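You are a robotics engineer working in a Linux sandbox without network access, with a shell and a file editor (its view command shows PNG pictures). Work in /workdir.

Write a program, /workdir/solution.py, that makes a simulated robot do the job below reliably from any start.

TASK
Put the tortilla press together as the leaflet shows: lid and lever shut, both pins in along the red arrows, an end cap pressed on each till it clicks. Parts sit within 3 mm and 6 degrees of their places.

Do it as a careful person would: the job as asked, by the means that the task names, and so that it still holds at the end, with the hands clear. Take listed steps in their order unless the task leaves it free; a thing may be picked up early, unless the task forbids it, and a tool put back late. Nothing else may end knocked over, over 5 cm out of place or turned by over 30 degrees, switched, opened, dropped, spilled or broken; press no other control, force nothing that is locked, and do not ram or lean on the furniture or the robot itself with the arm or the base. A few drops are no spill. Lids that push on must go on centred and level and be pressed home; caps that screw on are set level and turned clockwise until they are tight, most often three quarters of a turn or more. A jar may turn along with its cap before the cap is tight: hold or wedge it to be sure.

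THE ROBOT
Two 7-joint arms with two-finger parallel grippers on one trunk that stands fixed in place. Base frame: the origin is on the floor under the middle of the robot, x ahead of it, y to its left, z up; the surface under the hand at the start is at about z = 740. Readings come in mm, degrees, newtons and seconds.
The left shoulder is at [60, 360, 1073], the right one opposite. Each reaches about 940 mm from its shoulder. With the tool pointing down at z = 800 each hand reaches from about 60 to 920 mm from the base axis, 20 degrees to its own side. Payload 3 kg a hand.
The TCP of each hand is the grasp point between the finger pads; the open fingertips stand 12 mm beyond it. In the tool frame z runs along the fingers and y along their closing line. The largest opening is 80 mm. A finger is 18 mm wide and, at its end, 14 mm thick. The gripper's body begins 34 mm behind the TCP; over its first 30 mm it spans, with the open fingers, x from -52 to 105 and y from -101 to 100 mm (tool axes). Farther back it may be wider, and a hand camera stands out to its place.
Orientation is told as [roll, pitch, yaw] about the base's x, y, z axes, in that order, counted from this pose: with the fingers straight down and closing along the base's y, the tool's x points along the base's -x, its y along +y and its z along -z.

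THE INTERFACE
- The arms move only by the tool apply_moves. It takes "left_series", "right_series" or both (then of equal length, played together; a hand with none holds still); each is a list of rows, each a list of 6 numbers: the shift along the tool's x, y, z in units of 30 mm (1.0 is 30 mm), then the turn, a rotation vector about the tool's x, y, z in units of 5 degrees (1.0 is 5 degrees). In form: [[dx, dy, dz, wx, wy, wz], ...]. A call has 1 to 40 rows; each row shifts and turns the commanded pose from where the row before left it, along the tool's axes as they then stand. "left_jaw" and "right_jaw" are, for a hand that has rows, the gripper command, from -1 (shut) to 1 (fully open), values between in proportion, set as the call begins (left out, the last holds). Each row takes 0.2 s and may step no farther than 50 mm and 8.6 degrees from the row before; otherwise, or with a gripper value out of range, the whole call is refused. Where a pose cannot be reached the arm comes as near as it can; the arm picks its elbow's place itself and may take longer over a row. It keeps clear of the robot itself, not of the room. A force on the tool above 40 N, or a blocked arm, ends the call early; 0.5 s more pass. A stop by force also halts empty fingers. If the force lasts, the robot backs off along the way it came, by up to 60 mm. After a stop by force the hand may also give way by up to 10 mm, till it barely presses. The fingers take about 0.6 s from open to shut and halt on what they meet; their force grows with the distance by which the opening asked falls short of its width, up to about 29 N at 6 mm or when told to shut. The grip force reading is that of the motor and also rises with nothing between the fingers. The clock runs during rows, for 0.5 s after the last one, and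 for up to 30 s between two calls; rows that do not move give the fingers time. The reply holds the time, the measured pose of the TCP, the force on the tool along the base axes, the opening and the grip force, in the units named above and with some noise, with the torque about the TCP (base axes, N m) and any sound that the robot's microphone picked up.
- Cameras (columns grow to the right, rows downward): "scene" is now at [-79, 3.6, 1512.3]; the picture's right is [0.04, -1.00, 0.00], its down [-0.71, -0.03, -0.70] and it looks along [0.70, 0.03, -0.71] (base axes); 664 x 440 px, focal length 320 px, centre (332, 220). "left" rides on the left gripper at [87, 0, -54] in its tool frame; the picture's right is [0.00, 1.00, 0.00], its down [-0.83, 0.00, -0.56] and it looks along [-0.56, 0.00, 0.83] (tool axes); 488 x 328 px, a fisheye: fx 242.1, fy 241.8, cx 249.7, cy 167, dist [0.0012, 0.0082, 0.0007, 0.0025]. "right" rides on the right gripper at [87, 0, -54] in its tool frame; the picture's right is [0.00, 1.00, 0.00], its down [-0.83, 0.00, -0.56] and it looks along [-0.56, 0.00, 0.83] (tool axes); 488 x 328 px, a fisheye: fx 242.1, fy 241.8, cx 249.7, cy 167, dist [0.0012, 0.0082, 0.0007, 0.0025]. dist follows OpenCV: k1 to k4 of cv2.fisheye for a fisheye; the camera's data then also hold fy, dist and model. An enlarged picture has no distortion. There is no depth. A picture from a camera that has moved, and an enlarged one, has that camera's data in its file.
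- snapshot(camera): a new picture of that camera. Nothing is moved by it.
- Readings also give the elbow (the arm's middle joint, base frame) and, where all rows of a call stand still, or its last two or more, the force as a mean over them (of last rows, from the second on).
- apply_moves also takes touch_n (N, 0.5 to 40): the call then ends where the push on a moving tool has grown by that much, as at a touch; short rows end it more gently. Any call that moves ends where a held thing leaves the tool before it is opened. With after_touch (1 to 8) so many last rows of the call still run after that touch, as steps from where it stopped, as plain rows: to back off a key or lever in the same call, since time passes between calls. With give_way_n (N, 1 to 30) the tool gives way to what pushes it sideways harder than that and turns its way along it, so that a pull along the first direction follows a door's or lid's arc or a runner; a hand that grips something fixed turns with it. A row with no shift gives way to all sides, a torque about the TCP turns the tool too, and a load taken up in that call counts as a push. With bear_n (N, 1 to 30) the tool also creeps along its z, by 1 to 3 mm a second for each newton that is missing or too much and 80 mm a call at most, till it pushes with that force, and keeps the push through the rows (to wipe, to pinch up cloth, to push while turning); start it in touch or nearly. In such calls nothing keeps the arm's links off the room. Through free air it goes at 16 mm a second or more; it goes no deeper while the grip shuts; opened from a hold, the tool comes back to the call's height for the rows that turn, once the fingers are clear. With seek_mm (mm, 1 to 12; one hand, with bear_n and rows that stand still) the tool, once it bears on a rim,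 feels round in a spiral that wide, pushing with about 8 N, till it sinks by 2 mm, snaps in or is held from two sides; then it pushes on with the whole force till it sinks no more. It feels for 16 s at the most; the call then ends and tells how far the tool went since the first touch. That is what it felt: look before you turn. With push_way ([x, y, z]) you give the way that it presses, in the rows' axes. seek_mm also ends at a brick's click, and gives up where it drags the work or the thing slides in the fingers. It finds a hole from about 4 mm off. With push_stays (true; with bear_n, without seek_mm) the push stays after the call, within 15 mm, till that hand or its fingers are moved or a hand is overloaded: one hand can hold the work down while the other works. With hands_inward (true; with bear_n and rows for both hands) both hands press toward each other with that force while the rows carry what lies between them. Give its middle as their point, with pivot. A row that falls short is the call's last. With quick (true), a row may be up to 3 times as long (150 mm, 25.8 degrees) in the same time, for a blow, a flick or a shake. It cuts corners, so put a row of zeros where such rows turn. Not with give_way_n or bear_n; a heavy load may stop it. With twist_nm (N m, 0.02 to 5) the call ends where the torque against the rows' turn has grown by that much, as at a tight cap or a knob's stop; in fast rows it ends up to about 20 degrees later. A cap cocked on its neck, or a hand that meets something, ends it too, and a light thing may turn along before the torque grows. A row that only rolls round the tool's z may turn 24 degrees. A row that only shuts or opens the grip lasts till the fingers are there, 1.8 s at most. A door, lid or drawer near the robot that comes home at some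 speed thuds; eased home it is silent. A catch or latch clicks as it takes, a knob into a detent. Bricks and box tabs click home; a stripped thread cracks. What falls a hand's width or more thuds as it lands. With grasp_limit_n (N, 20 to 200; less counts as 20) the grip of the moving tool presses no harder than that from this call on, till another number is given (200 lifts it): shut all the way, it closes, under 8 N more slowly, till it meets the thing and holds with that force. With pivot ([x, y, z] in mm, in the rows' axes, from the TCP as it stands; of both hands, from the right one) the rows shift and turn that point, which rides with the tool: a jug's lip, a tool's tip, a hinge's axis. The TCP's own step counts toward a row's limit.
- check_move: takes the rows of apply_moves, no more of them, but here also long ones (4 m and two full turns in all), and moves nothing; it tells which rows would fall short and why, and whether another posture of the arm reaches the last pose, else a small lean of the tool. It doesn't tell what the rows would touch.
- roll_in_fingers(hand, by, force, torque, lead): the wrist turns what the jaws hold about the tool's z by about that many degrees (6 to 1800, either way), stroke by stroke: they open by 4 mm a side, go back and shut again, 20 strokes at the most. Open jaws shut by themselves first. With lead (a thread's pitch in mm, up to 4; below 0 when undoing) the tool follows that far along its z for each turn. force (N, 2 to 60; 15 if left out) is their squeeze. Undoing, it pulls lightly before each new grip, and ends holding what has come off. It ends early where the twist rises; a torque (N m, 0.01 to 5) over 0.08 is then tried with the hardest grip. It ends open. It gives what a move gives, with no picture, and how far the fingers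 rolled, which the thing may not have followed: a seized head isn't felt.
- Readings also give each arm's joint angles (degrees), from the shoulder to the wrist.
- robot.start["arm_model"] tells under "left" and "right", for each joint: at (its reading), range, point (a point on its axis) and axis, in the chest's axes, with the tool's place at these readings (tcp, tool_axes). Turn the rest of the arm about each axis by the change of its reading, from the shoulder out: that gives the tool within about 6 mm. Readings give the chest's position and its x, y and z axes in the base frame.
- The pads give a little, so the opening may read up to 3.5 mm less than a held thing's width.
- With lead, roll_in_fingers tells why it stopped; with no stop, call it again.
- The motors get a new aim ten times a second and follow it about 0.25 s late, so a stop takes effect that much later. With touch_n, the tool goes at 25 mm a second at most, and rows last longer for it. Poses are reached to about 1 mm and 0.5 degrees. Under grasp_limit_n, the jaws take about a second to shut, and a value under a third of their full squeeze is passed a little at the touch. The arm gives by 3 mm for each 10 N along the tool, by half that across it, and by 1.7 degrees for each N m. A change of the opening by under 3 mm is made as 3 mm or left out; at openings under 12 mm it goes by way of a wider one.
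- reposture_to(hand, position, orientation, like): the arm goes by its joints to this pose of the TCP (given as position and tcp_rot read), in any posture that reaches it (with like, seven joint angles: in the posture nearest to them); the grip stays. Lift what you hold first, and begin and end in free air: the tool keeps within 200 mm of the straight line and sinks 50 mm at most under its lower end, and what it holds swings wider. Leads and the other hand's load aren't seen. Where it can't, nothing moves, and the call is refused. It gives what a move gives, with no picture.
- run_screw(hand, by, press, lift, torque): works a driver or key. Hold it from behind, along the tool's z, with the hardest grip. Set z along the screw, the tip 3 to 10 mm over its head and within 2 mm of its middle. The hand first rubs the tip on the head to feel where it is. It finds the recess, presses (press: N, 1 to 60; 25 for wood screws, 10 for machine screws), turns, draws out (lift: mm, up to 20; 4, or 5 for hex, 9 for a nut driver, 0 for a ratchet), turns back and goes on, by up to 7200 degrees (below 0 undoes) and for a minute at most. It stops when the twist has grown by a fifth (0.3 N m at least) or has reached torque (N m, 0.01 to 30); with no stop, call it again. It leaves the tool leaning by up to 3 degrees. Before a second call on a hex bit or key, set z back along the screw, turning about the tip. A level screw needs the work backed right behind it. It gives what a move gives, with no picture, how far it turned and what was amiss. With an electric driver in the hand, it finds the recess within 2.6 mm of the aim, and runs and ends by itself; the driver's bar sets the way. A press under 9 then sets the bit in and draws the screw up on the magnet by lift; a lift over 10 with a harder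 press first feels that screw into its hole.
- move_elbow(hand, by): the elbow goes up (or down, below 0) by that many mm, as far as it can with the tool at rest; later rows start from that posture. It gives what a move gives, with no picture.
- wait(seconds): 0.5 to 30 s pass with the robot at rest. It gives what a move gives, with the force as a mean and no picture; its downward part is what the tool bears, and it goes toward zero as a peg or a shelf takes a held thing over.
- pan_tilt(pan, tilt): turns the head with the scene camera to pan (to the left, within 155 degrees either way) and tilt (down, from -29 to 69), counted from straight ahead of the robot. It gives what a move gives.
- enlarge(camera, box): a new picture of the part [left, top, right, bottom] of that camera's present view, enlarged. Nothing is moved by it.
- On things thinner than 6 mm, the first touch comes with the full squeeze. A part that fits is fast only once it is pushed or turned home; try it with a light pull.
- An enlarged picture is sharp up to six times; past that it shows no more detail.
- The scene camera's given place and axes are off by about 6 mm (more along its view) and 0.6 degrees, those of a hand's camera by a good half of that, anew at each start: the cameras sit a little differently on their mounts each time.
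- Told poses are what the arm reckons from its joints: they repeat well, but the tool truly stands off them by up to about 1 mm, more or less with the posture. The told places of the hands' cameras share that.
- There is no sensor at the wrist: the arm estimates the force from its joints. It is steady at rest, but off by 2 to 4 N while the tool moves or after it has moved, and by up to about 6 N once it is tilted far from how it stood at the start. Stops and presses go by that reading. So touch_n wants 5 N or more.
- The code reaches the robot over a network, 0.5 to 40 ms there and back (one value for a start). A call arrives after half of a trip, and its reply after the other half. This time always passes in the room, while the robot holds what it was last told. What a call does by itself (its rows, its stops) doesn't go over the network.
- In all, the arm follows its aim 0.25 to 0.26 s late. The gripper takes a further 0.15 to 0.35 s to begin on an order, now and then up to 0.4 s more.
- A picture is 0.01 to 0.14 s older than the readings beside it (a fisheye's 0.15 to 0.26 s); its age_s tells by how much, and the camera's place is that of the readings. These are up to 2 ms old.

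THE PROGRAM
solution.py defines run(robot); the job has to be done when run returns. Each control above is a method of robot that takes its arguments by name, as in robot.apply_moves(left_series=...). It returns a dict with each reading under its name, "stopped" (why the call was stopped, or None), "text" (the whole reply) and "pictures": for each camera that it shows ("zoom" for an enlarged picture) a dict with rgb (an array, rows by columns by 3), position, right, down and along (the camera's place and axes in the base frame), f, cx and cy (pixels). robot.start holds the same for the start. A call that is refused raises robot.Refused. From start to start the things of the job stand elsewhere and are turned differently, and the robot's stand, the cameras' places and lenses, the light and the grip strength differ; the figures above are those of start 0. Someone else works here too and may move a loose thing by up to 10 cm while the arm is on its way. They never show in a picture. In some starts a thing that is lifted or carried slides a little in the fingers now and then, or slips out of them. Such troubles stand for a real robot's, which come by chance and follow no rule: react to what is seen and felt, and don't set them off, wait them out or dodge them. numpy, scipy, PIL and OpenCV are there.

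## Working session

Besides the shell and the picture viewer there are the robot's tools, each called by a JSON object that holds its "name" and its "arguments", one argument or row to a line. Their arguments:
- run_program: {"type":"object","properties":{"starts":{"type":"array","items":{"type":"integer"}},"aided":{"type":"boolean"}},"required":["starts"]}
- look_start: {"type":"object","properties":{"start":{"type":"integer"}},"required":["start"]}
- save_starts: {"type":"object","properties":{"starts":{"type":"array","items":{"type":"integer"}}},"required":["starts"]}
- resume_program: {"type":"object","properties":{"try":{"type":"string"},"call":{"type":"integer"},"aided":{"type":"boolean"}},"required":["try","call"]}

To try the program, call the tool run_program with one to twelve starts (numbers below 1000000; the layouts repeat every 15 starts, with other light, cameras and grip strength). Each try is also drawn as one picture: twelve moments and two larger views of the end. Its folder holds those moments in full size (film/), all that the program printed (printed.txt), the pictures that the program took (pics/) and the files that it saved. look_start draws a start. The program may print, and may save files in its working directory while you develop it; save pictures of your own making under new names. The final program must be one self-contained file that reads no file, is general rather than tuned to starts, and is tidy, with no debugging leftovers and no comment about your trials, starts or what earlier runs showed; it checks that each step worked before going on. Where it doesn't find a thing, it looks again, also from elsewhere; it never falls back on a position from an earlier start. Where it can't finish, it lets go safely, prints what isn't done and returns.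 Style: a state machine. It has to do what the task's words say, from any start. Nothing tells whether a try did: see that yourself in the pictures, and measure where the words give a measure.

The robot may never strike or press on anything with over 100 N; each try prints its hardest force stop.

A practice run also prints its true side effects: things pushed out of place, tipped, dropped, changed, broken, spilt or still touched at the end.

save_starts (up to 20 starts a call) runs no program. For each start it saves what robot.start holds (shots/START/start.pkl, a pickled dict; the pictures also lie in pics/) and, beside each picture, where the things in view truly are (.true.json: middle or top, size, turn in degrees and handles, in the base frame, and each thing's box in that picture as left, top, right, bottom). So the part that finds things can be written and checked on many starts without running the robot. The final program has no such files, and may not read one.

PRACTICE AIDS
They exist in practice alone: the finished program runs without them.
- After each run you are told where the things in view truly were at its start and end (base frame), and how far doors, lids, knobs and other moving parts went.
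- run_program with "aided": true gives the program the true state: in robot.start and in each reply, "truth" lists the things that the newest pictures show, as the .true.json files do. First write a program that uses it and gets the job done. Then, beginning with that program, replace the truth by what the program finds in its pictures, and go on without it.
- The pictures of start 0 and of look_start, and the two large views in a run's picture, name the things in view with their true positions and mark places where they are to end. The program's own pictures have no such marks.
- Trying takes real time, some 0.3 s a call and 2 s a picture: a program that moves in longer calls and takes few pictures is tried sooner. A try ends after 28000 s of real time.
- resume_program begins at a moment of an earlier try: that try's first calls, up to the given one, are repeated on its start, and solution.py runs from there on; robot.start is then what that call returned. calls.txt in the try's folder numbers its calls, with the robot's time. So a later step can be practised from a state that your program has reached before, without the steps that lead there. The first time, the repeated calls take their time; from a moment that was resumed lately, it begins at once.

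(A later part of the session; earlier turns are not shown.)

View /workdir/v/a.png

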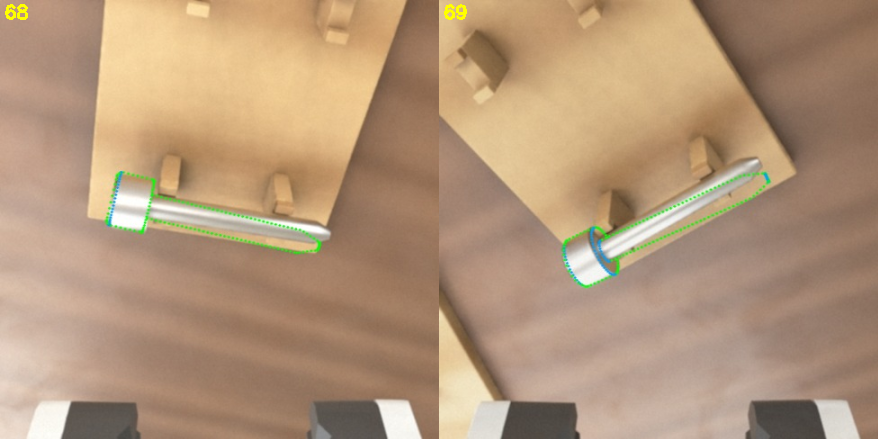

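```bash
cd /workdir && wc -l src/*.py && cat src/00_head.py src/10_geom.py src/20_shapes.py
```

```text
    9 src/00_head.py
   95 src/10_geom.py
  227 src/20_shapes.py
  272 src/30_vision.py
  278 src/40_world.py
  227 src/50_arm.py
  229 src/60_plan.py
  326 src/70_skills.py
  347 src/80_job.py
 2010 total
import functools
import itertools
import math

import cv2
import numpy as np
from scipy.spatial import ConvexHull
from scipy.spatial.transform import Rotation

# ---------------------------------------------------------------- geometry

EX, EY, EZ = np.eye(3)
DOWN = np.diag([-1.0, 1.0, -1.0])       # tool axes with the fingers straight down


def unit(v):
    v = np.asarray(v, float)
    return v / np.maximum(np.linalg.norm(v, axis=-1, keepdims=True), 1e-12)


def norm(v):
    return float(np.linalg.norm(v))


def wrap(angle):
    return (angle + 180.0) % 360.0 - 180.0


def turn(vector):
    """Rotation matrix of a rotation vector in degrees."""
    return cv2.Rodrigues(np.radians(np.asarray(vector, float)))[0]


def turn_vector(R):
    return np.degrees(Rotation.from_matrix(R).as_rotvec())


def rx(angle):
    return turn(EX * angle)


def ry(angle):
    return turn(EY * angle)


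def rz(angle):
    return turn(EZ * angle)


def angle_between(a, b):
    return math.degrees(math.acos(np.clip(unit(a) @ unit(b), -1, 1)))


def heading(v):
    return math.degrees(math.atan2(v[1], v[0]))


class Pose:
    """A rigid transform; `a @ b` chains two, `a(points)` maps points."""

    def __init__(self, p=(0, 0, 0), R=None):
        self.p = np.array(p, float)
        self.R = np.eye(3) if R is None else np.array(R, float)

    def __matmul__(self, other):
        return Pose(self.R @ other.p + self.p, self.R @ other.R)

    def __call__(self, points):
        return np.asarray(points, float) @ self.R.T + self.p

    def __repr__(self):
        angles = Rotation.from_matrix(self.R).as_euler("xyz", degrees=True)
        return "(%.1f, %.1f, %.1f | %.1f, %.1f, %.1f)" % (*self.p, *angles)

    @property
    def inv(self):
        return Pose(-self.R.T @ self.p, self.R.T)

    @property
    def yaw(self):
        return heading(self.R[:, 1]) - 90.0

    def shifted(self, by):
        return Pose(self.p + by, self.R)

    def nudged(self, step):
        """Shifted by step[:3] (mm) and turned about its origin by step[3:] (degrees), in the outer axes."""
        return Pose(self.p + step[:3], turn(step[3:]) @ self.R)

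    def gap(self, other):
        """Distance (mm) and angle (degrees) to another pose."""
        return norm(other.p - self.p), norm(turn_vector(self.R.T @ other.R))

    def toward(self, other, part):
        return Pose(self.p + part * (other.p - self.p), self.R @ turn(part * turn_vector(self.R.T @ other.R)))


def frame_along(z, x_hint=EX):
    """Axes with the given z, and x as near to the hint as can be."""
    z = unit(z)
    if abs(z @ unit(x_hint)) > 0.99:
        x_hint = EY if abs(z[1]) < 0.7 else EZ
    y = unit(np.cross(z, x_hint))
    return np.column_stack([np.cross(y, z), y, z])


# ---------------------------------------------------------------- shapes

def spread(a, b, spacing):
    """Points along a line, about `spacing` apart."""
    count = max(1, round(norm(b - a) / spacing))
    return a + ((np.arange(count) + 0.5) / count)[:, None] * (b - a)


def thinned(points, spacing):
    """Indices of one point per cube of that size."""
    return np.unique(np.floor(points / spacing).astype(int), axis=0, return_index=True)[1]


def circle(centre, axis, radius, sides=24):
    angles = np.arange(sides) * 2 * np.pi / sides
    return centre + radius * np.column_stack([np.cos(angles), np.sin(angles)]) @ frame_along(axis)[:, :2].T


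class Solid:
    """The convex hull of some corners."""

    def __init__(self, corners, red=False):
        self.corners = np.array(corners, float)
        self.red = red
        self.hull = ConvexHull(self.corners)
        self.planes = np.unique(self.hull.equations.round(6) + 0.0, axis=0)

    def edges(self):
        """Both ends of each edge, with the normals of the two faces that meet there."""
        faces, normals = self.hull.simplices, self.hull.equations[:, :3]
        for i, neighbours in enumerate(self.hull.neighbors):
            for k, j in enumerate(neighbours):
                if i < j and normals[i] @ normals[j] < 0.99999:
                    a, b = self.corners[np.delete(faces[i], k)]
                    yield a, b, normals[i], normals[j]

    def skin(self, spacing):
        triangles = self.corners[self.hull.simplices]
        sides = triangles[:, 1:] - triangles[:, :1]
        areas = np.linalg.norm(np.cross(sides[:, 0], sides[:, 1]), axis=1) / 2
        chosen = np.repeat(triangles, np.ceil(4 * areas / spacing ** 2).astype(int), axis=0)
        shares = np.random.default_rng(0).dirichlet(np.ones(3), len(chosen))
        return np.vstack([self.corners, np.einsum("nk,nkj->nj", shares, chosen)])


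def box(xs, ys, zs):
    return Solid(list(itertools.product(xs, ys, zs)))


def rod(start, axis, profile, red=False, sides=24):
    """A round piece; the profile lists (distance along the axis, radius)."""
    axis = unit(axis)
    return Solid(np.vstack([circle(start + far * axis, axis, radius, sides) for far, radius in profile]), red)


def mark(corners, normal):
    """A closed line that shows on a flat face."""
    corners = np.array(corners, float)
    return [(a, b, normal) for a, b in zip(corners, np.roll(corners, 1, axis=0))]


def bore(centre, normal, radius=4.4):
    return mark(circle(np.array(centre, float), normal, radius, 12), normal)


class Shape:
    """A thing made of convex solids: tells its outline, what it hides and how far points are from it."""

    CREASE = 0.3        # weight of an edge between two visible faces, against 1 for a silhouette

    def __init__(self, solids, marks=(), spacing=3.0):
        self.solids, self.marks, self.spacing = solids, marks, spacing
        self.planes = np.vstack([solid.planes for solid in solids])
        self.firsts = np.cumsum([0] + [len(solid.planes) for solid in solids[:-1]])
        self.corners = np.vstack([solid.corners for solid in solids])
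        self.low, self.high = self.corners.min(0), self.corners.max(0)
        self.middle = (self.low + self.high) / 2
        self.radius = np.linalg.norm(self.corners - self.middle, axis=1).max()

    def joined(self, other, pose):
        """This shape with another one fixed to it at a pose."""
        solids = [Solid(pose(solid.corners), solid.red) for solid in other.solids]
        marks = [(pose(a), pose(b), pose.R @ normal) for a, b, normal in other.marks]
        return Shape(self.solids + solids, [*self.marks, *marks], min(self.spacing, 2.0))

    def distances(self, points):
        """For each point and solid a lower bound of the distance, below zero inside."""
        return np.maximum.reduceat(points @ self.planes[:, :3].T + self.planes[:, 3], self.firsts, axis=1)

    def hides(self, points, eye):
        room = -(points @ self.planes[:, :3].T + self.planes[:, 3] + 0.25)
        rate = (eye - points) @ self.planes[:, :3].T
        part = room / np.where(np.abs(rate) < 1e-9, 1e-9, rate)
        enters = np.maximum.reduceat(np.where(rate <= -1e-9, part, 0), self.firsts, axis=1)
        leaves = np.minimum.reduceat(np.where(rate > -1e-9, part, 1), self.firsts, axis=1)
        return ((np.maximum(enters, 0) < leaves) & (leaves < 1)).any(1)

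    def skin(self):
        """Points on the surface, and which of them are red."""
        parts = [solid.skin(1.5 * self.spacing) for solid in self.solids]
        points = np.vstack(parts)
        red = np.repeat([solid.red for solid in self.solids], [len(part) for part in parts])
        outer = np.flatnonzero(self.distances(points).min(1) > -0.2)
        keep = outer[thinned(points[outer], 1.5 * self.spacing)]
        return points[keep], red[keep]

    def edges(self):
        """Rows of point, direction, two face normals, and the weight when both faces show."""
        rows = [np.r_[p, unit(b - a), n, n, 1.0] for a, b, n in self.marks for p in spread(a, b, self.spacing)]
        for k, solid in enumerate(self.solids):
            for a, b, n, m in solid.edges():
                points = spread(a, b, self.spacing)
                sharp = n @ m < 0.8
                over_n, over_m, outside = (
                    (np.delete(self.distances(points + 0.8 * unit(way)), k, axis=1) < 0).any(1)
                    for way in (n - m, m - n, n + m))
                for p, on_n, on_m, out in zip(points, over_n, over_m, outside):
                    if not (on_n or on_m or out):
                        rows.append(np.r_[p, unit(b - a), n, m, self.CREASE * sharp])
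                    elif sharp and out and on_n != on_m:
                        face = m if on_n else n
                        rows.append(np.r_[p, unit(b - a), face, face, self.CREASE])
        return np.array(rows)

    def outline(self, eye):
        """Points, directions and weights of the edges that show from the eye."""
        rows = self.edges
        sight = eye - rows[:, :3]
        first, second = (sight * rows[:, 6:9]).sum(1) > 0, (sight * rows[:, 9:12]).sum(1) > 0
        weights = np.where(first & second, rows[:, 12], first | second)
        shown = np.flatnonzero(weights > 0)
        shown = shown[~self.hides(rows[shown, :3], eye)]
        return rows[shown, :3], rows[shown, 3:6], weights[shown]


# The press. Base: origin on the table under the disc, y toward the low ears, red arrows on the +x side.
# Lid: origin under its disc, y toward its knuckle. Lever: origin in its knuckle, y toward the handle.
# Pin: origin in its head, y toward the tip. Cap: origin in its middle, y toward its mouth.

LOW_BORE = np.array([0.0, 98.0, 43.0])
TALL_BORE = np.array([0.0, -100.4, 61.0])
EAR_OUT = 24.0
PLATE_TOP = 28.0
PIN_TIP = 67.0
FEET = np.array([[-48, -48, 0], [48, -48, 0], [-48, 48, 0], [48, 48, 0], [0, -100, 0]], float)
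HANDLE_START = np.array([0.0, 140.5, 3.0])
HANDLE_WAY = unit([0.0, 70.2, 14.0])


def knuckle(centre):
    return rod(centre, EX, [(-13, 11), (13, 11)]), bore(centre + 13 * EX, EX) + bore(centre - 13 * EX, -EX)


def base_shape():
    solids = [rod(0 * EZ, EZ, [(21, 80), (PLATE_TOP, 80)], sides=96), box((-46, 46), (-113, 111), (20.5, 27.3))]
    solids += [rod(foot, EZ, [(0, 8), (21, 10)], sides=12) for foot in FEET]
    marks = []
    for hole in (LOW_BORE, TALL_BORE):
        for side in (EX, -EX):
            solids += [rod(hole, side, [(14, 11), (EAR_OUT, 11)]),
                       box((14 * side[0], EAR_OUT * side[0]), (hole[1] - 9.3, hole[1] + 9.3), (27.3, hole[2]))]
            marks += bore(hole + 14 * side, -side) + bore(hole + EAR_OUT * side, side)
        arrow = [(27, 0), (36, 6), (36, 2), (45, 2), (45, -2), (36, -2), (36, -6)]
        marks += mark([(x, hole[1] + y, 27.4) for x, y in arrow], EZ)
    return Shape(solids, marks)


def lid_shape():
    hinge, marks = knuckle(LOW_BORE - PLATE_TOP * EZ)
    disc = rod(0 * EZ, EZ, [(0, 80), (4, 80)], sides=96)
    return Shape([disc, box((-6.6, 6.6), (-62, 91), (4, 25.7)), hinge], marks)


def lever_shape():
    hinge, marks = knuckle(np.zeros(3))
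    handle = rod(HANDLE_START, HANDLE_WAY, [(0, 8.2), (71.6, 8.2)], red=True)
    return Shape([hinge, box((-6.8, 6.8), (8, 143), (-6.8, 6.8)), handle], marks, spacing=2.0)


def rest_shape(width, length, posts):
    return Shape([box((-width / 2, width / 2), (-length / 2, length / 2), (0, 8))] + posts)


@functools.lru_cache(maxsize=None)
def fingers_shape(opening):
    """The fingers in tool axes, at an opening in mm."""
    solids = []
    for side in (1, -1):
        solids.append(box((-9, 9), (side * opening / 2, side * (opening / 2 + 14.5)), (-6, 12)))
        solids.append(Solid([(x, side * (opening / 2 + y), z) for x in (-10.5, 10.5)
                             for y, z in ((10, -6), (15, -6), (27, -24), (27, -36), (14, -36))]))
    return Shape(solids)


def pads_shape(opening):
    """The lines of the finger pads that a hand's camera sees, and by which it is calibrated."""
    lines = [((8, 1, 10.15), (8, 13, 10.15)), ((9, 9.8, -5), (9, 9.8, 8)), ((9, 14.75, -4), (9, 14.75, 8)),
             ((8, 8.5, -6), (-8, 8.5, -6)), ((-8.9, 0.5, -6), (-8.9, 7.5, -6)), ((9, 0.5, -6), (9, 9.5, -6)),
             ((9, 0, -6), (3.5, 0, -6))]
    marks = [(*((np.array(line) + (opening / 2 - 0.2) * EY) * [1, side, 1]), unit([1, 0, -1]))
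             for line in lines for side in (1, -1)]
    return Shape([box((-1, 1), (-1, 1), (-201, -199))], marks, spacing=0.7)


PALM = Shape([Solid([(x * wide, y * long, z) for x in (-1, 1) for y in (-1, 1)
                     for wide, long, z in ((18, 96, -34), (22, 101, -42), (30, 101, -112))]),
              box((-53, -22), (-16, 16), (-87, -43)),
              Solid([(x, y, z) for y in (-14, 14) for x, z in ((97, -46), (111, -66), (90, -80), (76, -61))]),
              rod(np.array([84.0, 0, -70]), [-54, 0, -26], [(0, 6), (60, 6)], sides=4),
              rod(-122 * EZ, EY, [(40, 10), (101, 10)], sides=4),
              rod(-130 * EZ, -EX - EY, [(40, 26), (88, 20)], sides=6),
              rod(0 * EZ, -EZ, [(108, 46), (260, 46)], sides=8)], spacing=4.0)
BASE = base_shape()
LID = lid_shape()
LEVER = lever_shape()
PIN = Shape([rod(0 * EY, EY, [(-6, 8), (-5, 9), (6, 9)]), rod(0 * EY, EY, [(6, 4), (60, 4), (PIN_TIP, 1.5)])],
            spacing=1.5)
CAP = Shape([rod(0 * EY, EY, [(-8, 7.5), (-6.5, 9), (8, 9)], red=True)], bore(8 * EY, EY, 5.9), spacing=1.5)
PIN_REST = rest_shape(120, 90, [box((x - 7, x + 7), (y - 3, y + 3), (8, 29)) for x in (-35, 35) for y in (-18, 22)])
CAP_REST = rest_shape(120, 60, [box((x - 9.5, x + 9.5), (-9.5, 9.5), (8, 22)) for x in (-30, 30)])
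LEVER_REST = rest_shape(70, 200, [box((-11, 11), (y - 3.5, y + 3.5), (8, 22)) for y in (-15, 65)])
LEAFLET = Shape([Solid([(x, y, z) for y in (-210, 210) for x, z in ((-96, 0), (96, 0), (0, 265))])], spacing=10.0)
TABLE = Shape([box((0, 1), (-600, 600), (-30, 0))], [(y * EY, y * EY + 500 * EX, EZ) for y in (-600, 600)], spacing=15.0)
```

```bash
cd /workdir && cat src/30_vision.py
```

```text
# ---------------------------------------------------------------- vision

class Camera:
    """How far a camera truly sits from where it is said to be."""

    def __init__(self, shift, tilt):
        self.pose = Pose()
        self.slack = np.repeat([shift, tilt], 3)


def told_pose(picture):
    u, _, vt = np.linalg.svd(np.column_stack([picture["right"], picture["down"], picture["along"]]))
    return Pose(picture["position"], u @ vt)


def stitched(tiles):
    """One picture out of several enlargements that were taken from the same place."""
    f = float(np.median([tile["f"] for tile in tiles]))
    spans = np.array([(np.array([[0, 0], tile["rgb"].shape[1::-1]]) - [tile["cx"], tile["cy"]]) * f / tile["f"]
                      for tile in tiles])
    centre = -spans[:, 0].min(0)
    size = tuple(int(n) for n in spans[:, 1].max(0) + centre)
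    total = np.zeros((size[1], size[0], 4), np.float32)
    for tile, span in zip(tiles, spans):
        rows, columns = (np.minimum(np.arange(n), np.arange(n)[::-1]) + 0.01 for n in tile["rgb"].shape[:2])
        weight = np.outer(rows, columns)[..., None]
        scale = f / tile["f"]
        shift = span[0] + centre + (scale - 1) / 2
        total += cv2.warpAffine(np.dstack([tile["rgb"] * weight, weight]).astype(np.float32),
                                np.array([[scale, 0, shift[0]], [0, scale, shift[1]]]), size)
    covered = total[..., 3] > 0
    rgb = total[..., :3] / np.maximum(total[..., 3:], 1e-9)
    rgb[~covered] = np.median(rgb[covered], axis=0)
    return dict(tiles[0], rgb=rgb.round().astype(np.uint8), f=f, cx=centre[0], cy=centre[1])


class View:
    """An undistorted picture; `hands` lists the (shape, pose) of grippers that may hide things in it."""

    def __init__(self, picture, camera, hands=()):
        self.rgb, self.camera, self.hands = picture["rgb"], camera, list(hands)
        self.told = told_pose(picture)
        self.f, self.centre = picture["f"], np.array([picture["cx"], picture["cy"]]) - 0.5
        self.size = np.array(self.rgb.shape[1::-1])
        self.image = cv2.GaussianBlur(np.log(self.rgb.astype(np.float32) + 25), (0, 0), 1.0)

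    @property
    def pose(self):
        return self.told @ self.camera.pose

    def redness(self):
        excess = self.image[..., 0] - self.image[..., 1:].max(2)
        return np.clip((excess - 0.38) / 0.2, 0, 1)

    def project(self, points):
        seen = self.pose.inv(points)
        return self.centre + self.f * seen[:, :2] / np.maximum(seen[:, 2:], 1.0)

    def shows(self, points, blockers=()):
        pixels = self.project(points)
        shown = ((pixels > 3) & (pixels < self.size - 4)).all(1)
        eye = self.pose.p
        for shape, pose in [*blockers, *self.hands]:
            rays, middle = unit(points - eye), pose(shape.middle) - eye
            near = np.flatnonzero(shown & (np.linalg.norm(np.cross(rays, middle), axis=1) < shape.radius))
            if len(near):
                shown[near] = ~shape.hides(pose.inv(points[near]), pose.inv(eye))
        return shown

    def sample(self, image, pixels):
        pixels = pixels.astype(np.float32)
        return cv2.remap(image, pixels[..., 0], pixels[..., 1], cv2.INTER_LINEAR, borderMode=cv2.BORDER_REPLICATE)

    def edges_near(self, pixels, normals, reach):
        """Offset and sharpness (0 to 1) of the three clearest edges within `reach` pixels along each normal."""
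        offsets = np.arange(-reach - 2, reach + 3)
        lines = pixels[:, None] + offsets[:, None] * normals[:, None]
        beside = 2 * normals[:, None, ::-1] * [1, -1]
        colours = sum(self.sample(self.image, lines + k * beside) for k in (-1, 0, 1)) / 3
        slope = np.linalg.norm(colours[:, 2:] - colours[:, :-2], axis=2) / 2
        before, here, after = slope[:, :-2], slope[:, 1:-1], slope[:, 2:]
        peaks = np.where((here > before) & (here >= after), here, 0)
        fraction = np.clip(0.5 * (before - after) / np.minimum(before - 2 * here + after, -1e-9), -0.5, 0.5)
        best = np.argsort(-peaks, axis=1)[:, :3]
        strength = np.take_along_axis(peaks, best, 1) ** 2
        return offsets[2:-2][best] + np.take_along_axis(fraction, best, 1), strength / (strength + 0.04 ** 2)

    def colour_fit(self, shape, pose, blockers):
        """How far (0 to 1) the picture is red where a shape is; 1 where too little of that shows."""
        skin, red = shape.skin
        points = pose(skin[red])
        points = points[self.shows(points, blockers)]
        if len(points) <= 0.3 * red.sum():
            return 1.0
        return min(1.0, self.sample(self.redness, self.project(points)[None]).mean() / 0.5)

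    def shows_hole(self, centre, axis, radius):
        """Whether a round face is clearly darker in its middle than at its rim."""
        inner, rim = (self.sample(self.image, self.project(circle(centre, axis, share * radius))[None])[..., 0]
                      for share in (0.33, 0.8))
        return np.median(rim) - np.percentile(inner, 20) > 0.22

    def unexplained(self, known):
        """A mask of the picture: 0 on the known (shape, pose) pairs, 1 elsewhere."""
        mask = np.ones(self.rgb.shape[:2], np.float32)
        for shape, pose in known:
            for solid in shape.solids:
                if self.pose.inv(pose(solid.corners))[:, 2].min() > 10:
                    cv2.fillConvexPoly(mask, cv2.convexHull(self.project(pose(solid.corners)).astype(np.int32)), 0)
        return cv2.erode(mask, np.ones((5, 5)))

    def plan_maps(self, corner, cells, cell, z, mask):
        """The plane at height z seen from above: eight maps of edges by their direction, then one of red."""
        fine = cell / 2
        to_camera = self.pose.inv
        lens = np.array([[self.f, 0, self.centre[0]], [0, self.f, self.centre[1]], [0, 0, 1]])
        warp = lens @ np.column_stack([fine * to_camera.R[:, :2], to_camera([*corner, z])])
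        step = fine * self.f / max(to_camera([*(corner + cells * fine), z])[2], 30.0)
        image = cv2.GaussianBlur(self.image, (0, 0), 0.4 * step) if step > 1.5 else self.image
        plan, red, mask = (cv2.warpPerspective(source, warp, tuple(int(n) for n in 2 * cells), borderMode=border,
                                               flags=cv2.INTER_LINEAR | cv2.WARP_INVERSE_MAP)
                           for source, border in ((image, cv2.BORDER_REPLICATE), (self.redness, cv2.BORDER_CONSTANT),
                                                  (mask, cv2.BORDER_CONSTANT)))
        gx, gy = (cv2.Sobel(plan, -1, *order, scale=1 / 8) for order in ((1, 0), (0, 1)))
        cosine, sine = (gx * gx - gy * gy).sum(2), (2 * gx * gy).sum(2)
        power = np.hypot(cosine, sine) + 1e-9
        sharpness = mask * power / (power + 0.05 ** 2)
        maps = []
        for angle in np.arange(8) * np.pi / 4:
            agreement = np.maximum((cosine * math.cos(angle) + sine * math.sin(angle)) / power, 0)
            maps.append(cv2.blur(cv2.dilate(sharpness * agreement ** 2, np.ones((3, 3))), (3, 3))[::2, ::2])
        maps = [maps[k] - 0.4 * maps[k - 4] for k in range(8)]
        return maps + [np.ascontiguousarray((red * mask)[::2, ::2])]


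def search(view, shape, lies, middle, reach, cell, known=(), count=3):
    """The likeliest poses of a shape, best first.

    Each lie gives a height and an orientation; it is tried at all places within `reach` (x, y) of `middle`.
    """
    half = np.ceil(np.broadcast_to(reach, 2) / cell).astype(int)
    border = math.ceil((shape.radius + norm(shape.middle) + 20) / cell)
    corner = middle[:2] - (half + border) * cell
    wide, high = 2 * half + 1
    eye = view.pose.p
    mask = view.unexplained([*known, *view.hands])
    maps = functools.lru_cache(maxsize=None)(lambda z: view.plan_maps(corner, 2 * (half + border) + 1, cell, z, mask))
    skin, red = shape.skin
    best, which = np.full((high, wide), -1, np.float32), np.zeros((high, wide), int)
    for index, lie in enumerate(lies):
        pose = Pose([*middle[:2], lie.p[2]], lie.R)
        points, ways, weights = shape.outline(pose.inv(eye))
        order = np.searchsorted(np.cumsum(weights), (np.arange(64) + 0.5) / 64 * weights.sum())
        points, ways = pose(points[order]), ways[order] @ pose.R.T
        sights = (points - eye) / (points - eye)[:, 2:]
        ways = ways - ways[:, 2:] * sights
        kinds = np.round(np.arctan2(ways[:, 0], -ways[:, 1]) * 8 / np.pi).astype(int) % 8
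        if red.any():
            points = np.vstack([points, pose(skin[red][np.linspace(0, red.sum() - 1, 24).astype(int)])])
            kinds = np.r_[kinds, np.full(24, 8)]
        levels = np.round(points[:, 2] / (8 * cell)) * 8 * cell
        points = eye + (points - eye) * ((levels - eye[2]) / (points[:, 2] - eye[2]))[:, None]
        places = np.clip(np.round((points[:, :2] - middle[:2]) / cell).astype(int) + border, 0, 2 * border)
        score = np.zeros((high, wide), np.float32)
        for level, kind, (i, j) in zip(levels, kinds, places):
            score += maps(level)[kind][j:j + high, i:i + wide]
        score /= len(kinds)
        which[score > best] = index
        best = np.maximum(best, score)
    found = []
    apart = max(1, round(0.25 * shape.radius / cell))
    for _ in range(count):
        j, i = np.unravel_index(np.argmax(best), best.shape)
        if best[j, i] <= 0:
            break
        lie = lies[which[j, i]]
        found.append((float(best[j, i]), Pose([*(middle[:2] + ([i, j] - half) * cell), lie.p[2]], lie.R)))
        best[max(0, j - apart):j + apart + 1, max(0, i - apart):i + apart + 1] = -1
    return found


class Guess:
    """A shape at a pose; `slack` tells how far it may be from the expected one, in mm and degrees along its axes."""

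    def __init__(self, shape, pose, slack, views=None, expected=None, focus=(0, math.inf)):
        self.shape, self.pose, self.slack, self.views = shape, pose, np.array(slack, float), views
        self.expected = expected or pose
        self.focus = focus      # centre and radius of the piece of the shape that counts
        self.support = 0.0      # the share of its visible outline that lies on edges of the pictures
        self.shown = 0.0        # the length of that outline in mm
        self.score = 0.0        # how sure it is that the thing is there


class Match:
    """The outline of a guess in a view, and the edges of the picture near it; lengths are in mm."""

    def __init__(self, view, guess, blockers, reach):
        self.view, self.guess = view, guess
        camera = view.pose
        points, ways, weights = guess.shape.outline(guess.pose.inv(camera.p))
        counted = np.linalg.norm(points - guess.focus[0], axis=1) < guess.focus[1]
        points, ways = guess.pose(points), ways @ guess.pose.R.T
        self.normals = np.cross(unit(points - camera.p), ways)
        shown = counted & view.shows(points, blockers) & (np.linalg.norm(self.normals, axis=1) > 0.3)
        self.points, self.normals, self.weights = points[shown], unit(self.normals[shown]), weights[shown]
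        if shown.any():
            pixels = view.project(self.points)
            across = unit((view.project(self.points + 0.1 * ways[shown]) - pixels)[:, ::-1] * [1, -1])
            rate = ((view.project(self.points + 0.1 * self.normals) - pixels) * across).sum(1)[:, None] / 0.1
            self.pixel = float(np.median(1 / np.abs(rate)))
            self.reach = max(reach, 2.5 * self.pixel)
            offsets, self.sharpness = view.edges_near(pixels, across, math.ceil(self.reach / self.pixel))
            self.offsets = offsets / rate

    def leverage(self, frame):
        """How the outline moves along its normals as the frame shifts and turns along its own axes."""
        turning = np.radians(np.cross(self.points - frame.p, self.normals))
        return np.hstack([self.normals @ frame.R, turning @ frame.R])

    def pull(self, moved, width):
        """Where each point is drawn to and how firmly, once the outline has moved that far."""
        shares = self.sharpness * np.exp(-0.5 * ((self.offsets - moved[:, None]) / width) ** 2)
        total = shares.sum(1)
        return (shares * self.offsets).sum(1) / (total + 1e-9), self.weights * total / (total + 0.15)

    def support(self):
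        tolerance = 0.45 + 0.9 * self.pixel
        return self.weights @ (self.sharpness * np.exp(-0.5 * (self.offsets / tolerance) ** 2)).max(1)


def fit(views, guesses, blockers=(), cameras=(), reaches=(6, 4, 2.5, 1.5, 1)):
    """Moves the guesses, and the listed cameras, till the outlines lie on the edges in the views."""
    bodies = [*guesses, *cameras]
    starts = [guess.expected for guess in guesses] + [camera.pose for camera in cameras]
    columns = {body: slice(6 * k, 6 * k + 6) for k, body in enumerate(bodies)}
    stiffness = 1 / np.concatenate([body.slack for body in bodies]) ** 2

    def matches(reach):
        every = (Match(view, guess, [*blockers, *((g.shape, g.pose) for g in guesses
                                                  if g is not guess and view in (g.views or views))], reach)
                 for guess in guesses for view in guess.views or views)
        return [match for match in every if len(match.points)]

    for reach in reaches:
        found = matches(reach)
        slopes = [np.zeros((len(match.points), len(stiffness))) for match in found]
        for match, slope in zip(found, slopes):
            slope[:, columns[match.guess]] = match.leverage(match.guess.pose)
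            if match.view.camera in columns:
                slope[:, columns[match.view.camera]] = -match.leverage(match.view.pose)
        strain = np.concatenate([np.r_[(start.inv @ body.pose).p, turn_vector(start.R.T @ body.pose.R)]
                                 for start, body in zip(starts, bodies)])
        step = np.zeros(len(stiffness))
        for share in (0.5, 0.4, 0.33, 0.33):
            matrix, force = np.diag(stiffness), -stiffness * strain
            for match, slope in zip(found, slopes):
                goal, weights = match.pull(slope @ step, share * match.reach)
                weights = weights / (0.4 ** 2 + match.pixel ** 2 + (0.2 * match.reach) ** 2)
                matrix = matrix + slope.T @ (weights[:, None] * slope)
                force = force + slope.T @ (weights * goal)
            step = np.linalg.solve(matrix, force)
        for body in bodies:
            body.pose = body.pose @ Pose(step[columns[body]][:3], turn(step[columns[body]][3:]))
    found = matches(reaches[-1])
    for guess in guesses:
        own = [match for match in found if match.guess is guess]
        weight = sum(match.weights.sum() for match in own)
        guess.shown = weight * guess.shape.spacing
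        guess.support = sum(match.support() for match in own) / max(weight, 1e-9)
```

```bash
cd /workdir && cat src/40_world.py
```

```text
# ---------------------------------------------------------------- the things and where they are

TABLE_Z = 740.0


class Grip:
    """The tool in a thing's axes: closing along x, its camera toward `way` * y, its fingers pitched toward +y.

    With a `side` the same grip is turned about the thing's y; the thing is then laid down with that side up.
    """

    def __init__(self, y, z, way, width, opening, pitch=0, side=0, frame=Pose(), laid=Pose()):
        self.pose = rolled(Pose(), side) @ frame @ Pose([0, y, z], rx(pitch) @ frame_along(-EZ, way * EY))
        self.laid = rolled(laid, -side)
        self.width, self.opening = width, opening


def rolled(pose, roll):
    return pose @ Pose(R=ry(roll))


def both_ways(*angles):
    return (0, *(side * angle for angle in angles for side in (1, -1)))


PITCHES = both_ways(10, 20, 30)
SIDES = (0, 90, 180, 270)
HANDLE = Pose(HANDLE_START, frame_along(np.cross(EX, HANDLE_WAY)))


def spine_grips(places, ways=(1, -1)):
    return [Grip(y, 27, way, 14, 40, pitch) for pitch in PITCHES for way in ways for y in places]


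def bar_grips(places, ways=(-1, 1), sides=(0,), pitches=PITCHES):
    return [Grip(y, 7, way, 14, 28, pitch, side) for pitch in pitches for way in ways for y in places for side in sides]


def handle_grips():
    return [Grip(y, z, way, 16, 26, pitch, 0, rolled(HANDLE, roll + side), rolled(Pose(), -side))
            for z in (4, 8) for roll in both_ways(15, 30, 34) for pitch in both_ways(15) for way in (1, -1)
            for y in (20, 40, 60) for side in SIDES]


def toppling_grips():
    """On a cap that stands on its end; it is put down so far tilted that it falls on its side."""
    return [Grip(-8.5, 4.6, -1, 17, 32, 55, side, laid=Pose(3 * EZ, rx(-30))) for side in range(0, 360, 30)]


def ear_grips(hole):
    return [Grip(hole[1], hole[2] + 5, way, 48, 80, pitch) for pitch in PITCHES for way in (1, -1)]


def centring_grips(aside):
    """On the lever and the lid's spine at once."""
    return [Grip(0, 55, way, 14, 34, pitch, frame=Pose(aside * EX)) for pitch in PITCHES for way in (1, -1)]


class Kind:
    """What is known beforehand about a sort of thing: how it is searched for, and how it is gripped."""

    def __init__(self, name, shape, cell, yaws, lie=Pose(), twins=(), slack=(6, 6, 0.2, 0.03, 0.03, 5), enough=0.45,
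                 slides=(), grips=(), spare_grips=(), rolls=(0,), rises=(0,)):
        self.name, self.shape, self.cell, self.yaws = name, shape, cell, yaws
        self.lie = lie                      # its pose at yaw 0 when it rests on a level face
        self.twins = [Pose(), *twins]       # turns that leave it looking much the same
        self.slack, self.enough = np.array(slack, float), enough
        self.slides = slides                # and shifts along its y that do
        self.grips = grips                  # by which it is fitted with the camera on the hinge, best first
        self.spare_grips = spare_grips      # by which it is only brought within reach
        self.rolls = rolls                  # turns about its y by which a grip may differ
        self.rises = rises                  # and mm by which it may be higher

    def poses(self, height, lie=None):
        lie = lie or self.lie
        return [Pose(lie.p + height * EZ, rz(yaw) @ lie.R) for yaw in self.yaws]


def yaws(step, low=0, high=360):
    return np.arange(low, high, step)


HALF_TURN = Pose(R=rz(180))
ON_PIN_REST, ON_CAP_REST = Pose(30 * EZ), Pose(29 * EZ)

TABLE_KIND = Kind("table", TABLE, 8, yaws(1, -1, 2), slack=(20, 20, 0.1, 0.01, 0.01, 0.5), enough=0.15)
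LEAFLET_KIND = Kind("leaflet", LEAFLET, 6, yaws(3, -45, 46), slack=(10, 10, 0.2, 0.03, 0.03, 3), enough=0.2)
BASE_KIND = Kind("base", BASE, 4, yaws(5), twins=[HALF_TURN], enough=0.4)
LID_KIND = Kind("lid", LID, 4, yaws(6), slack=(6, 6, 1.5, 1, 1, 5),
                grips=spine_grips([40, 25, 55], [1]), spare_grips=spine_grips([12, -45, 70]))
LEVER_KIND = Kind("lever", LEVER, 3, yaws(4), Pose(14 * EZ), [rolled(Pose(), side) for side in SIDES[1:]],
                  slack=(6, 6, 6, 4, 4, 4), slides=(-10, -5, 5, 10), grips=bar_grips([55, 45, 65, 35], [-1]),
                  spare_grips=bar_grips([85, 55, 115, 25], sides=SIDES) + handle_grips(),
                  rolls=both_ways(5, 10), rises=(0, 2, 4))
PIN_KIND = Kind("pin", PIN, 1.5, yaws(6), Pose(9 * EZ, rx(-5)), slack=(3, 3, 1.5, 2, 0.1, 6), slides=(-4, 4),
                grips=[Grip(0, 3, -1, 17, 36)],
                spare_grips=[Grip(0, 3, way, 17, 36, pitch) for pitch in PITCHES for way in (-1, 1)],
                rolls=both_ways(5, 10, 15, 20, 25), rises=(0, 1.5))
CAP_KIND = Kind("cap", CAP, 1.5, yaws(15, 90, 270), Pose(9 * EZ), [Pose(R=rx(-90))], slack=(3, 3, 1.5, 2, 0.1, 15),
                grips=[Grip(-7.5, 10, 1, 17, 30, 35), Grip(-5, 10, -1, 17, 30, 25)],
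                spare_grips=[Grip(0, 7, way, 17, 32, pitch) for pitch in PITCHES for way in (-1, 1)] + toppling_grips(),
                rolls=both_ways(5, 10, 15), rises=(0, 1))
PIN_REST_KIND = Kind("pin rest", PIN_REST, 3, yaws(5, 0, 180), twins=[HALF_TURN], enough=0.35)
CAP_REST_KIND = Kind("cap rest", CAP_REST, 3, yaws(5, 0, 180), enough=0.35)
LEVER_REST_KIND = Kind("lever rest", LEVER_REST, 3, yaws(4, 0, 180), twins=[HALF_TURN], enough=0.35)


class Step:
    """A part, its seat on the base, and the way out of that seat to where the part is free."""

    def __init__(self, name, kind, seat, out, sides, hole):
        self.name, self.kind, self.seat, self.out, self.sides, self.hole = name, kind, seat, out, sides, hole
        self.small = kind in (PIN_KIND, CAP_KIND)
        self.rolls = kind.rolls if self.small else (0,)

    def offsets(self, seen):
        """How far a part at that pose in the base's axes is out and aside (mm) and turned (degrees), at the hinge."""
        point = self.seat.p if self.small else self.hole
        off = seen(self.seat.inv(point)) - point
        out = off @ unit(self.out)
        angle = angle_between(seen.R[:, 1], self.seat.R[:, 1]) if self.small else self.seat.gap(seen)[1]
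        return out, norm(off - out * unit(self.out)), angle


def hinge_steps(name, kind, seat, sides, hole):
    return [Step(name, kind, seat, 28 * EZ, sides, hole),
            Step("pin of the " + name, PIN_KIND, Pose(hole + 30 * EX, rz(90)), 68 * EX, ["right"], hole),
            Step("cap of the " + name, CAP_KIND, Pose(hole - 32.5 * EX, rz(-90)), -19 * EX, ["left"], hole)]


STEPS = (hinge_steps("lid", LID_KIND, Pose(PLATE_TOP * EZ), ["left", "right"], LOW_BORE)
         + hinge_steps("lever", LEVER_KIND, Pose(TALL_BORE), ["right", "left"], TALL_BORE))
BACKING = Grip(-19.3, 6, -1, 0, 0, 25)      # shut fingertips against the head of a pin
PRESSING = Grip(-22.3, 5, 1, 0, 0, 35)      # and against the end of a cap


@functools.lru_cache(maxsize=None)
def press_shape(done):
    """The base with the parts of that many steps on it."""
    return press_shape(done - 1).joined(STEPS[done - 1].kind.shape, STEPS[done - 1].seat) if done else BASE


class Thing:
    def __init__(self, kind, pose=None):
        self.kind, self.name, self.shape = kind, kind.name, kind.shape
        self.pose = pose        # None while it is not found, or in a hand

    @property
    def body(self):
        return self.shape, self.pose

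    @property
    def middle(self):
        return self.pose(self.shape.middle)


def clearance(shape, pose, bodies, limit=30.0):
    """The least distance, up to `limit`, between a shape at a pose and some (shape, pose) pairs."""
    least = limit
    middle, inverse = pose(shape.middle), pose.inv
    for other, where in bodies:
        if norm(where(other.middle) - middle) < shape.radius + other.radius + least:
            points = (inverse @ where)(other.skin[0])
            near = ((points > shape.low - least) & (points < shape.high + least)).all(1)
            if near.any():
                least = min(least, shape.distances(points[near]).min())
    return least


class World:
    def __init__(self):
        self.table, self.leaflet, self.base = Thing(TABLE_KIND), Thing(LEAFLET_KIND), Thing(BASE_KIND)
        self.pin_rest, self.cap_rest = Thing(PIN_REST_KIND), Thing(CAP_REST_KIND)
        self.rests = [Thing(LEVER_REST_KIND), self.pin_rest, self.cap_rest]
        self.loose = [Thing(step.kind) for step in STEPS]       # the parts that are not on the press yet

    @property
    def done(self):
        return len(STEPS) - len(self.loose)

    @property
    def things(self):
        return sorted([self.base, self.leaflet, *self.loose, *self.rests],
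                      key=lambda thing: (thing.kind in (PIN_KIND, CAP_KIND), thing in self.rests))

    def parts(self, kind, base=None):
        """The loose parts of a kind that have been found, the nearest to the base first."""
        found = [thing for thing in self.loose if thing.kind is kind and thing.pose]
        return sorted(found, key=lambda thing: norm(thing.middle - (base or self.base.pose).p))

    def used_up(self, index, base):
        """The loose parts that are taken for the steps up to that one."""
        kinds = [step.kind for step in STEPS[self.done:index + 1]]
        return [thing for kind in set(kinds) for thing in self.parts(kind, base)[:kinds.count(kind)]]

    def bodies(self, *left_out):
        return [thing.body for thing in self.things if thing.pose and thing not in left_out]

    def seated(self):
        return [(step.kind.shape, self.base.pose @ step.seat) for step in STEPS[:self.done]]

    def count_in(self, thing):
        """Makes a part that is seated a piece of the press."""
        self.loose.remove(thing)
        self.base.shape = press_shape(self.done)

    def count_out(self):
        """Takes the last step back, so that it is checked again; gives its part."""
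        step = STEPS[self.done - 1]
        self.loose.append(Thing(step.kind, self.base.pose @ step.seat))
        self.base.shape = press_shape(self.done)
        return self.loose[-1]

    def inside(self, points):
        """How far some points stay inside the table's front and side edges."""
        x, y, _ = self.table.pose.inv(np.atleast_2d(points)).T
        return min(x.min(), 600 - np.abs(y).max())

    def haunts(self, thing):
        """Where a thing may be, as (poses, middle, reach): groups of areas, the likeliest group first."""
        kind = thing.kind
        if thing is self.table:
            return self.nearby(thing, 30) if thing.pose else [[(kind.poses(TABLE_Z), np.array([570, 100]), (170, 300))]]
        corner = self.table.pose.p[:2]
        if thing is self.leaflet:
            return [[(kind.poses(TABLE_Z), corner + [480, 0], (250, 500))]]
        groups = [[(kind.poses(TABLE_Z), corner + [290, y], (290, 200)) for y in (-400, 0, 400)]]
        for rest, sort, lie in ((self.pin_rest, PIN_KIND, ON_PIN_REST), (self.cap_rest, CAP_KIND, ON_CAP_REST)):
            if kind is sort and rest.pose:
                groups.insert(0, [(kind.poses(TABLE_Z, lie), rest.middle, 55)])
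        if self.base.pose and thing in self.loose:
            groups.append([(kind.poses(TABLE_Z + height), self.base.middle, 130) for height in (PLATE_TOP, 48)])
        return groups

    def nearby(self, thing, reach):
        """The haunt of a thing that has been seen, but only roughly."""
        turns = thing.kind.yaws[1:7] - thing.kind.yaws[0]
        return [[([Pose(thing.pose.p, rz(yaw) @ thing.pose.R) for yaw in both_ways(*turns)], thing.pose.p, reach)]]

    def rate(self, thing, pose, views, others, reaches=(6, 4, 2.5, 1.5, 1), slack=None, expected=None):
        """Fits a thing from that pose on; the guess gets a score, 0 where the thing cannot be there."""
        guess = Guess(thing.shape, pose, thing.kind.slack if slack is None else slack, expected=expected)
        fit(views, [guess], others, reaches=reaches)
        whole = thing.shape.outline(guess.pose.inv(views[0].pose.p))[2].sum() * thing.shape.spacing
        guess.score = guess.support * min(1.0, guess.shown / (0.3 * whole))
        return guess

    def refine(self, thing, pose, views, others):
        """The best fit of a thing about that pose, also from a bit farther along its length."""
        return max((self.rate(thing, pose @ Pose(slide * EY), views, others, (4, 2.5, 1.5, 1))
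                    for slide in (0, *thing.kind.slides)), key=lambda guess: guess.score)

    def find(self, thing, views, groups, left_out=()):
        """Searches the first view for a thing, and tries what is like it on all views; tells whether it was found."""
        kind, others = thing.kind, self.bodies(thing, *left_out)
        for areas in groups:
            under = [self.base] if areas[0][0][0].p[2] > TABLE_Z + 25 else []
            known = self.bodies(thing, *left_out, *self.rests, *under)
            hits = sorted((hit for area in areas for hit in search(views[0], thing.shape, *area, kind.cell, known)),
                          key=lambda hit: -hit[0])
            rated = []
            for (likeness, pose), twin in itertools.product(hits[:4], kind.twins):
                if likeness > 0.7 * hits[0][0]:
                    guess = self.rate(thing, pose @ twin, views, others, (1.5 * kind.cell + 2,) * len(views) + (4, 2.5, 1.5))
                    guess = self.refine(thing, guess.pose, views, others) if len(views) > 1 else guess
                    if thing in self.loose:
                        guess.score *= views[0].colour_fit(thing.shape, guess.pose, others)
                    rated.append((likeness + guess.score, guess))
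            for _, guess in sorted(rated, key=lambda pair: -pair[0]):
                if guess.score > kind.enough and (thing is self.table or self.may_be(thing, guess.pose, others)):
                    thing.pose = guess.pose
                    return True
        return False

    def may_be(self, thing, pose, others):
        return self.inside(pose(thing.shape.middle)) > 0 and clearance(thing.shape, pose, others) > -9
```

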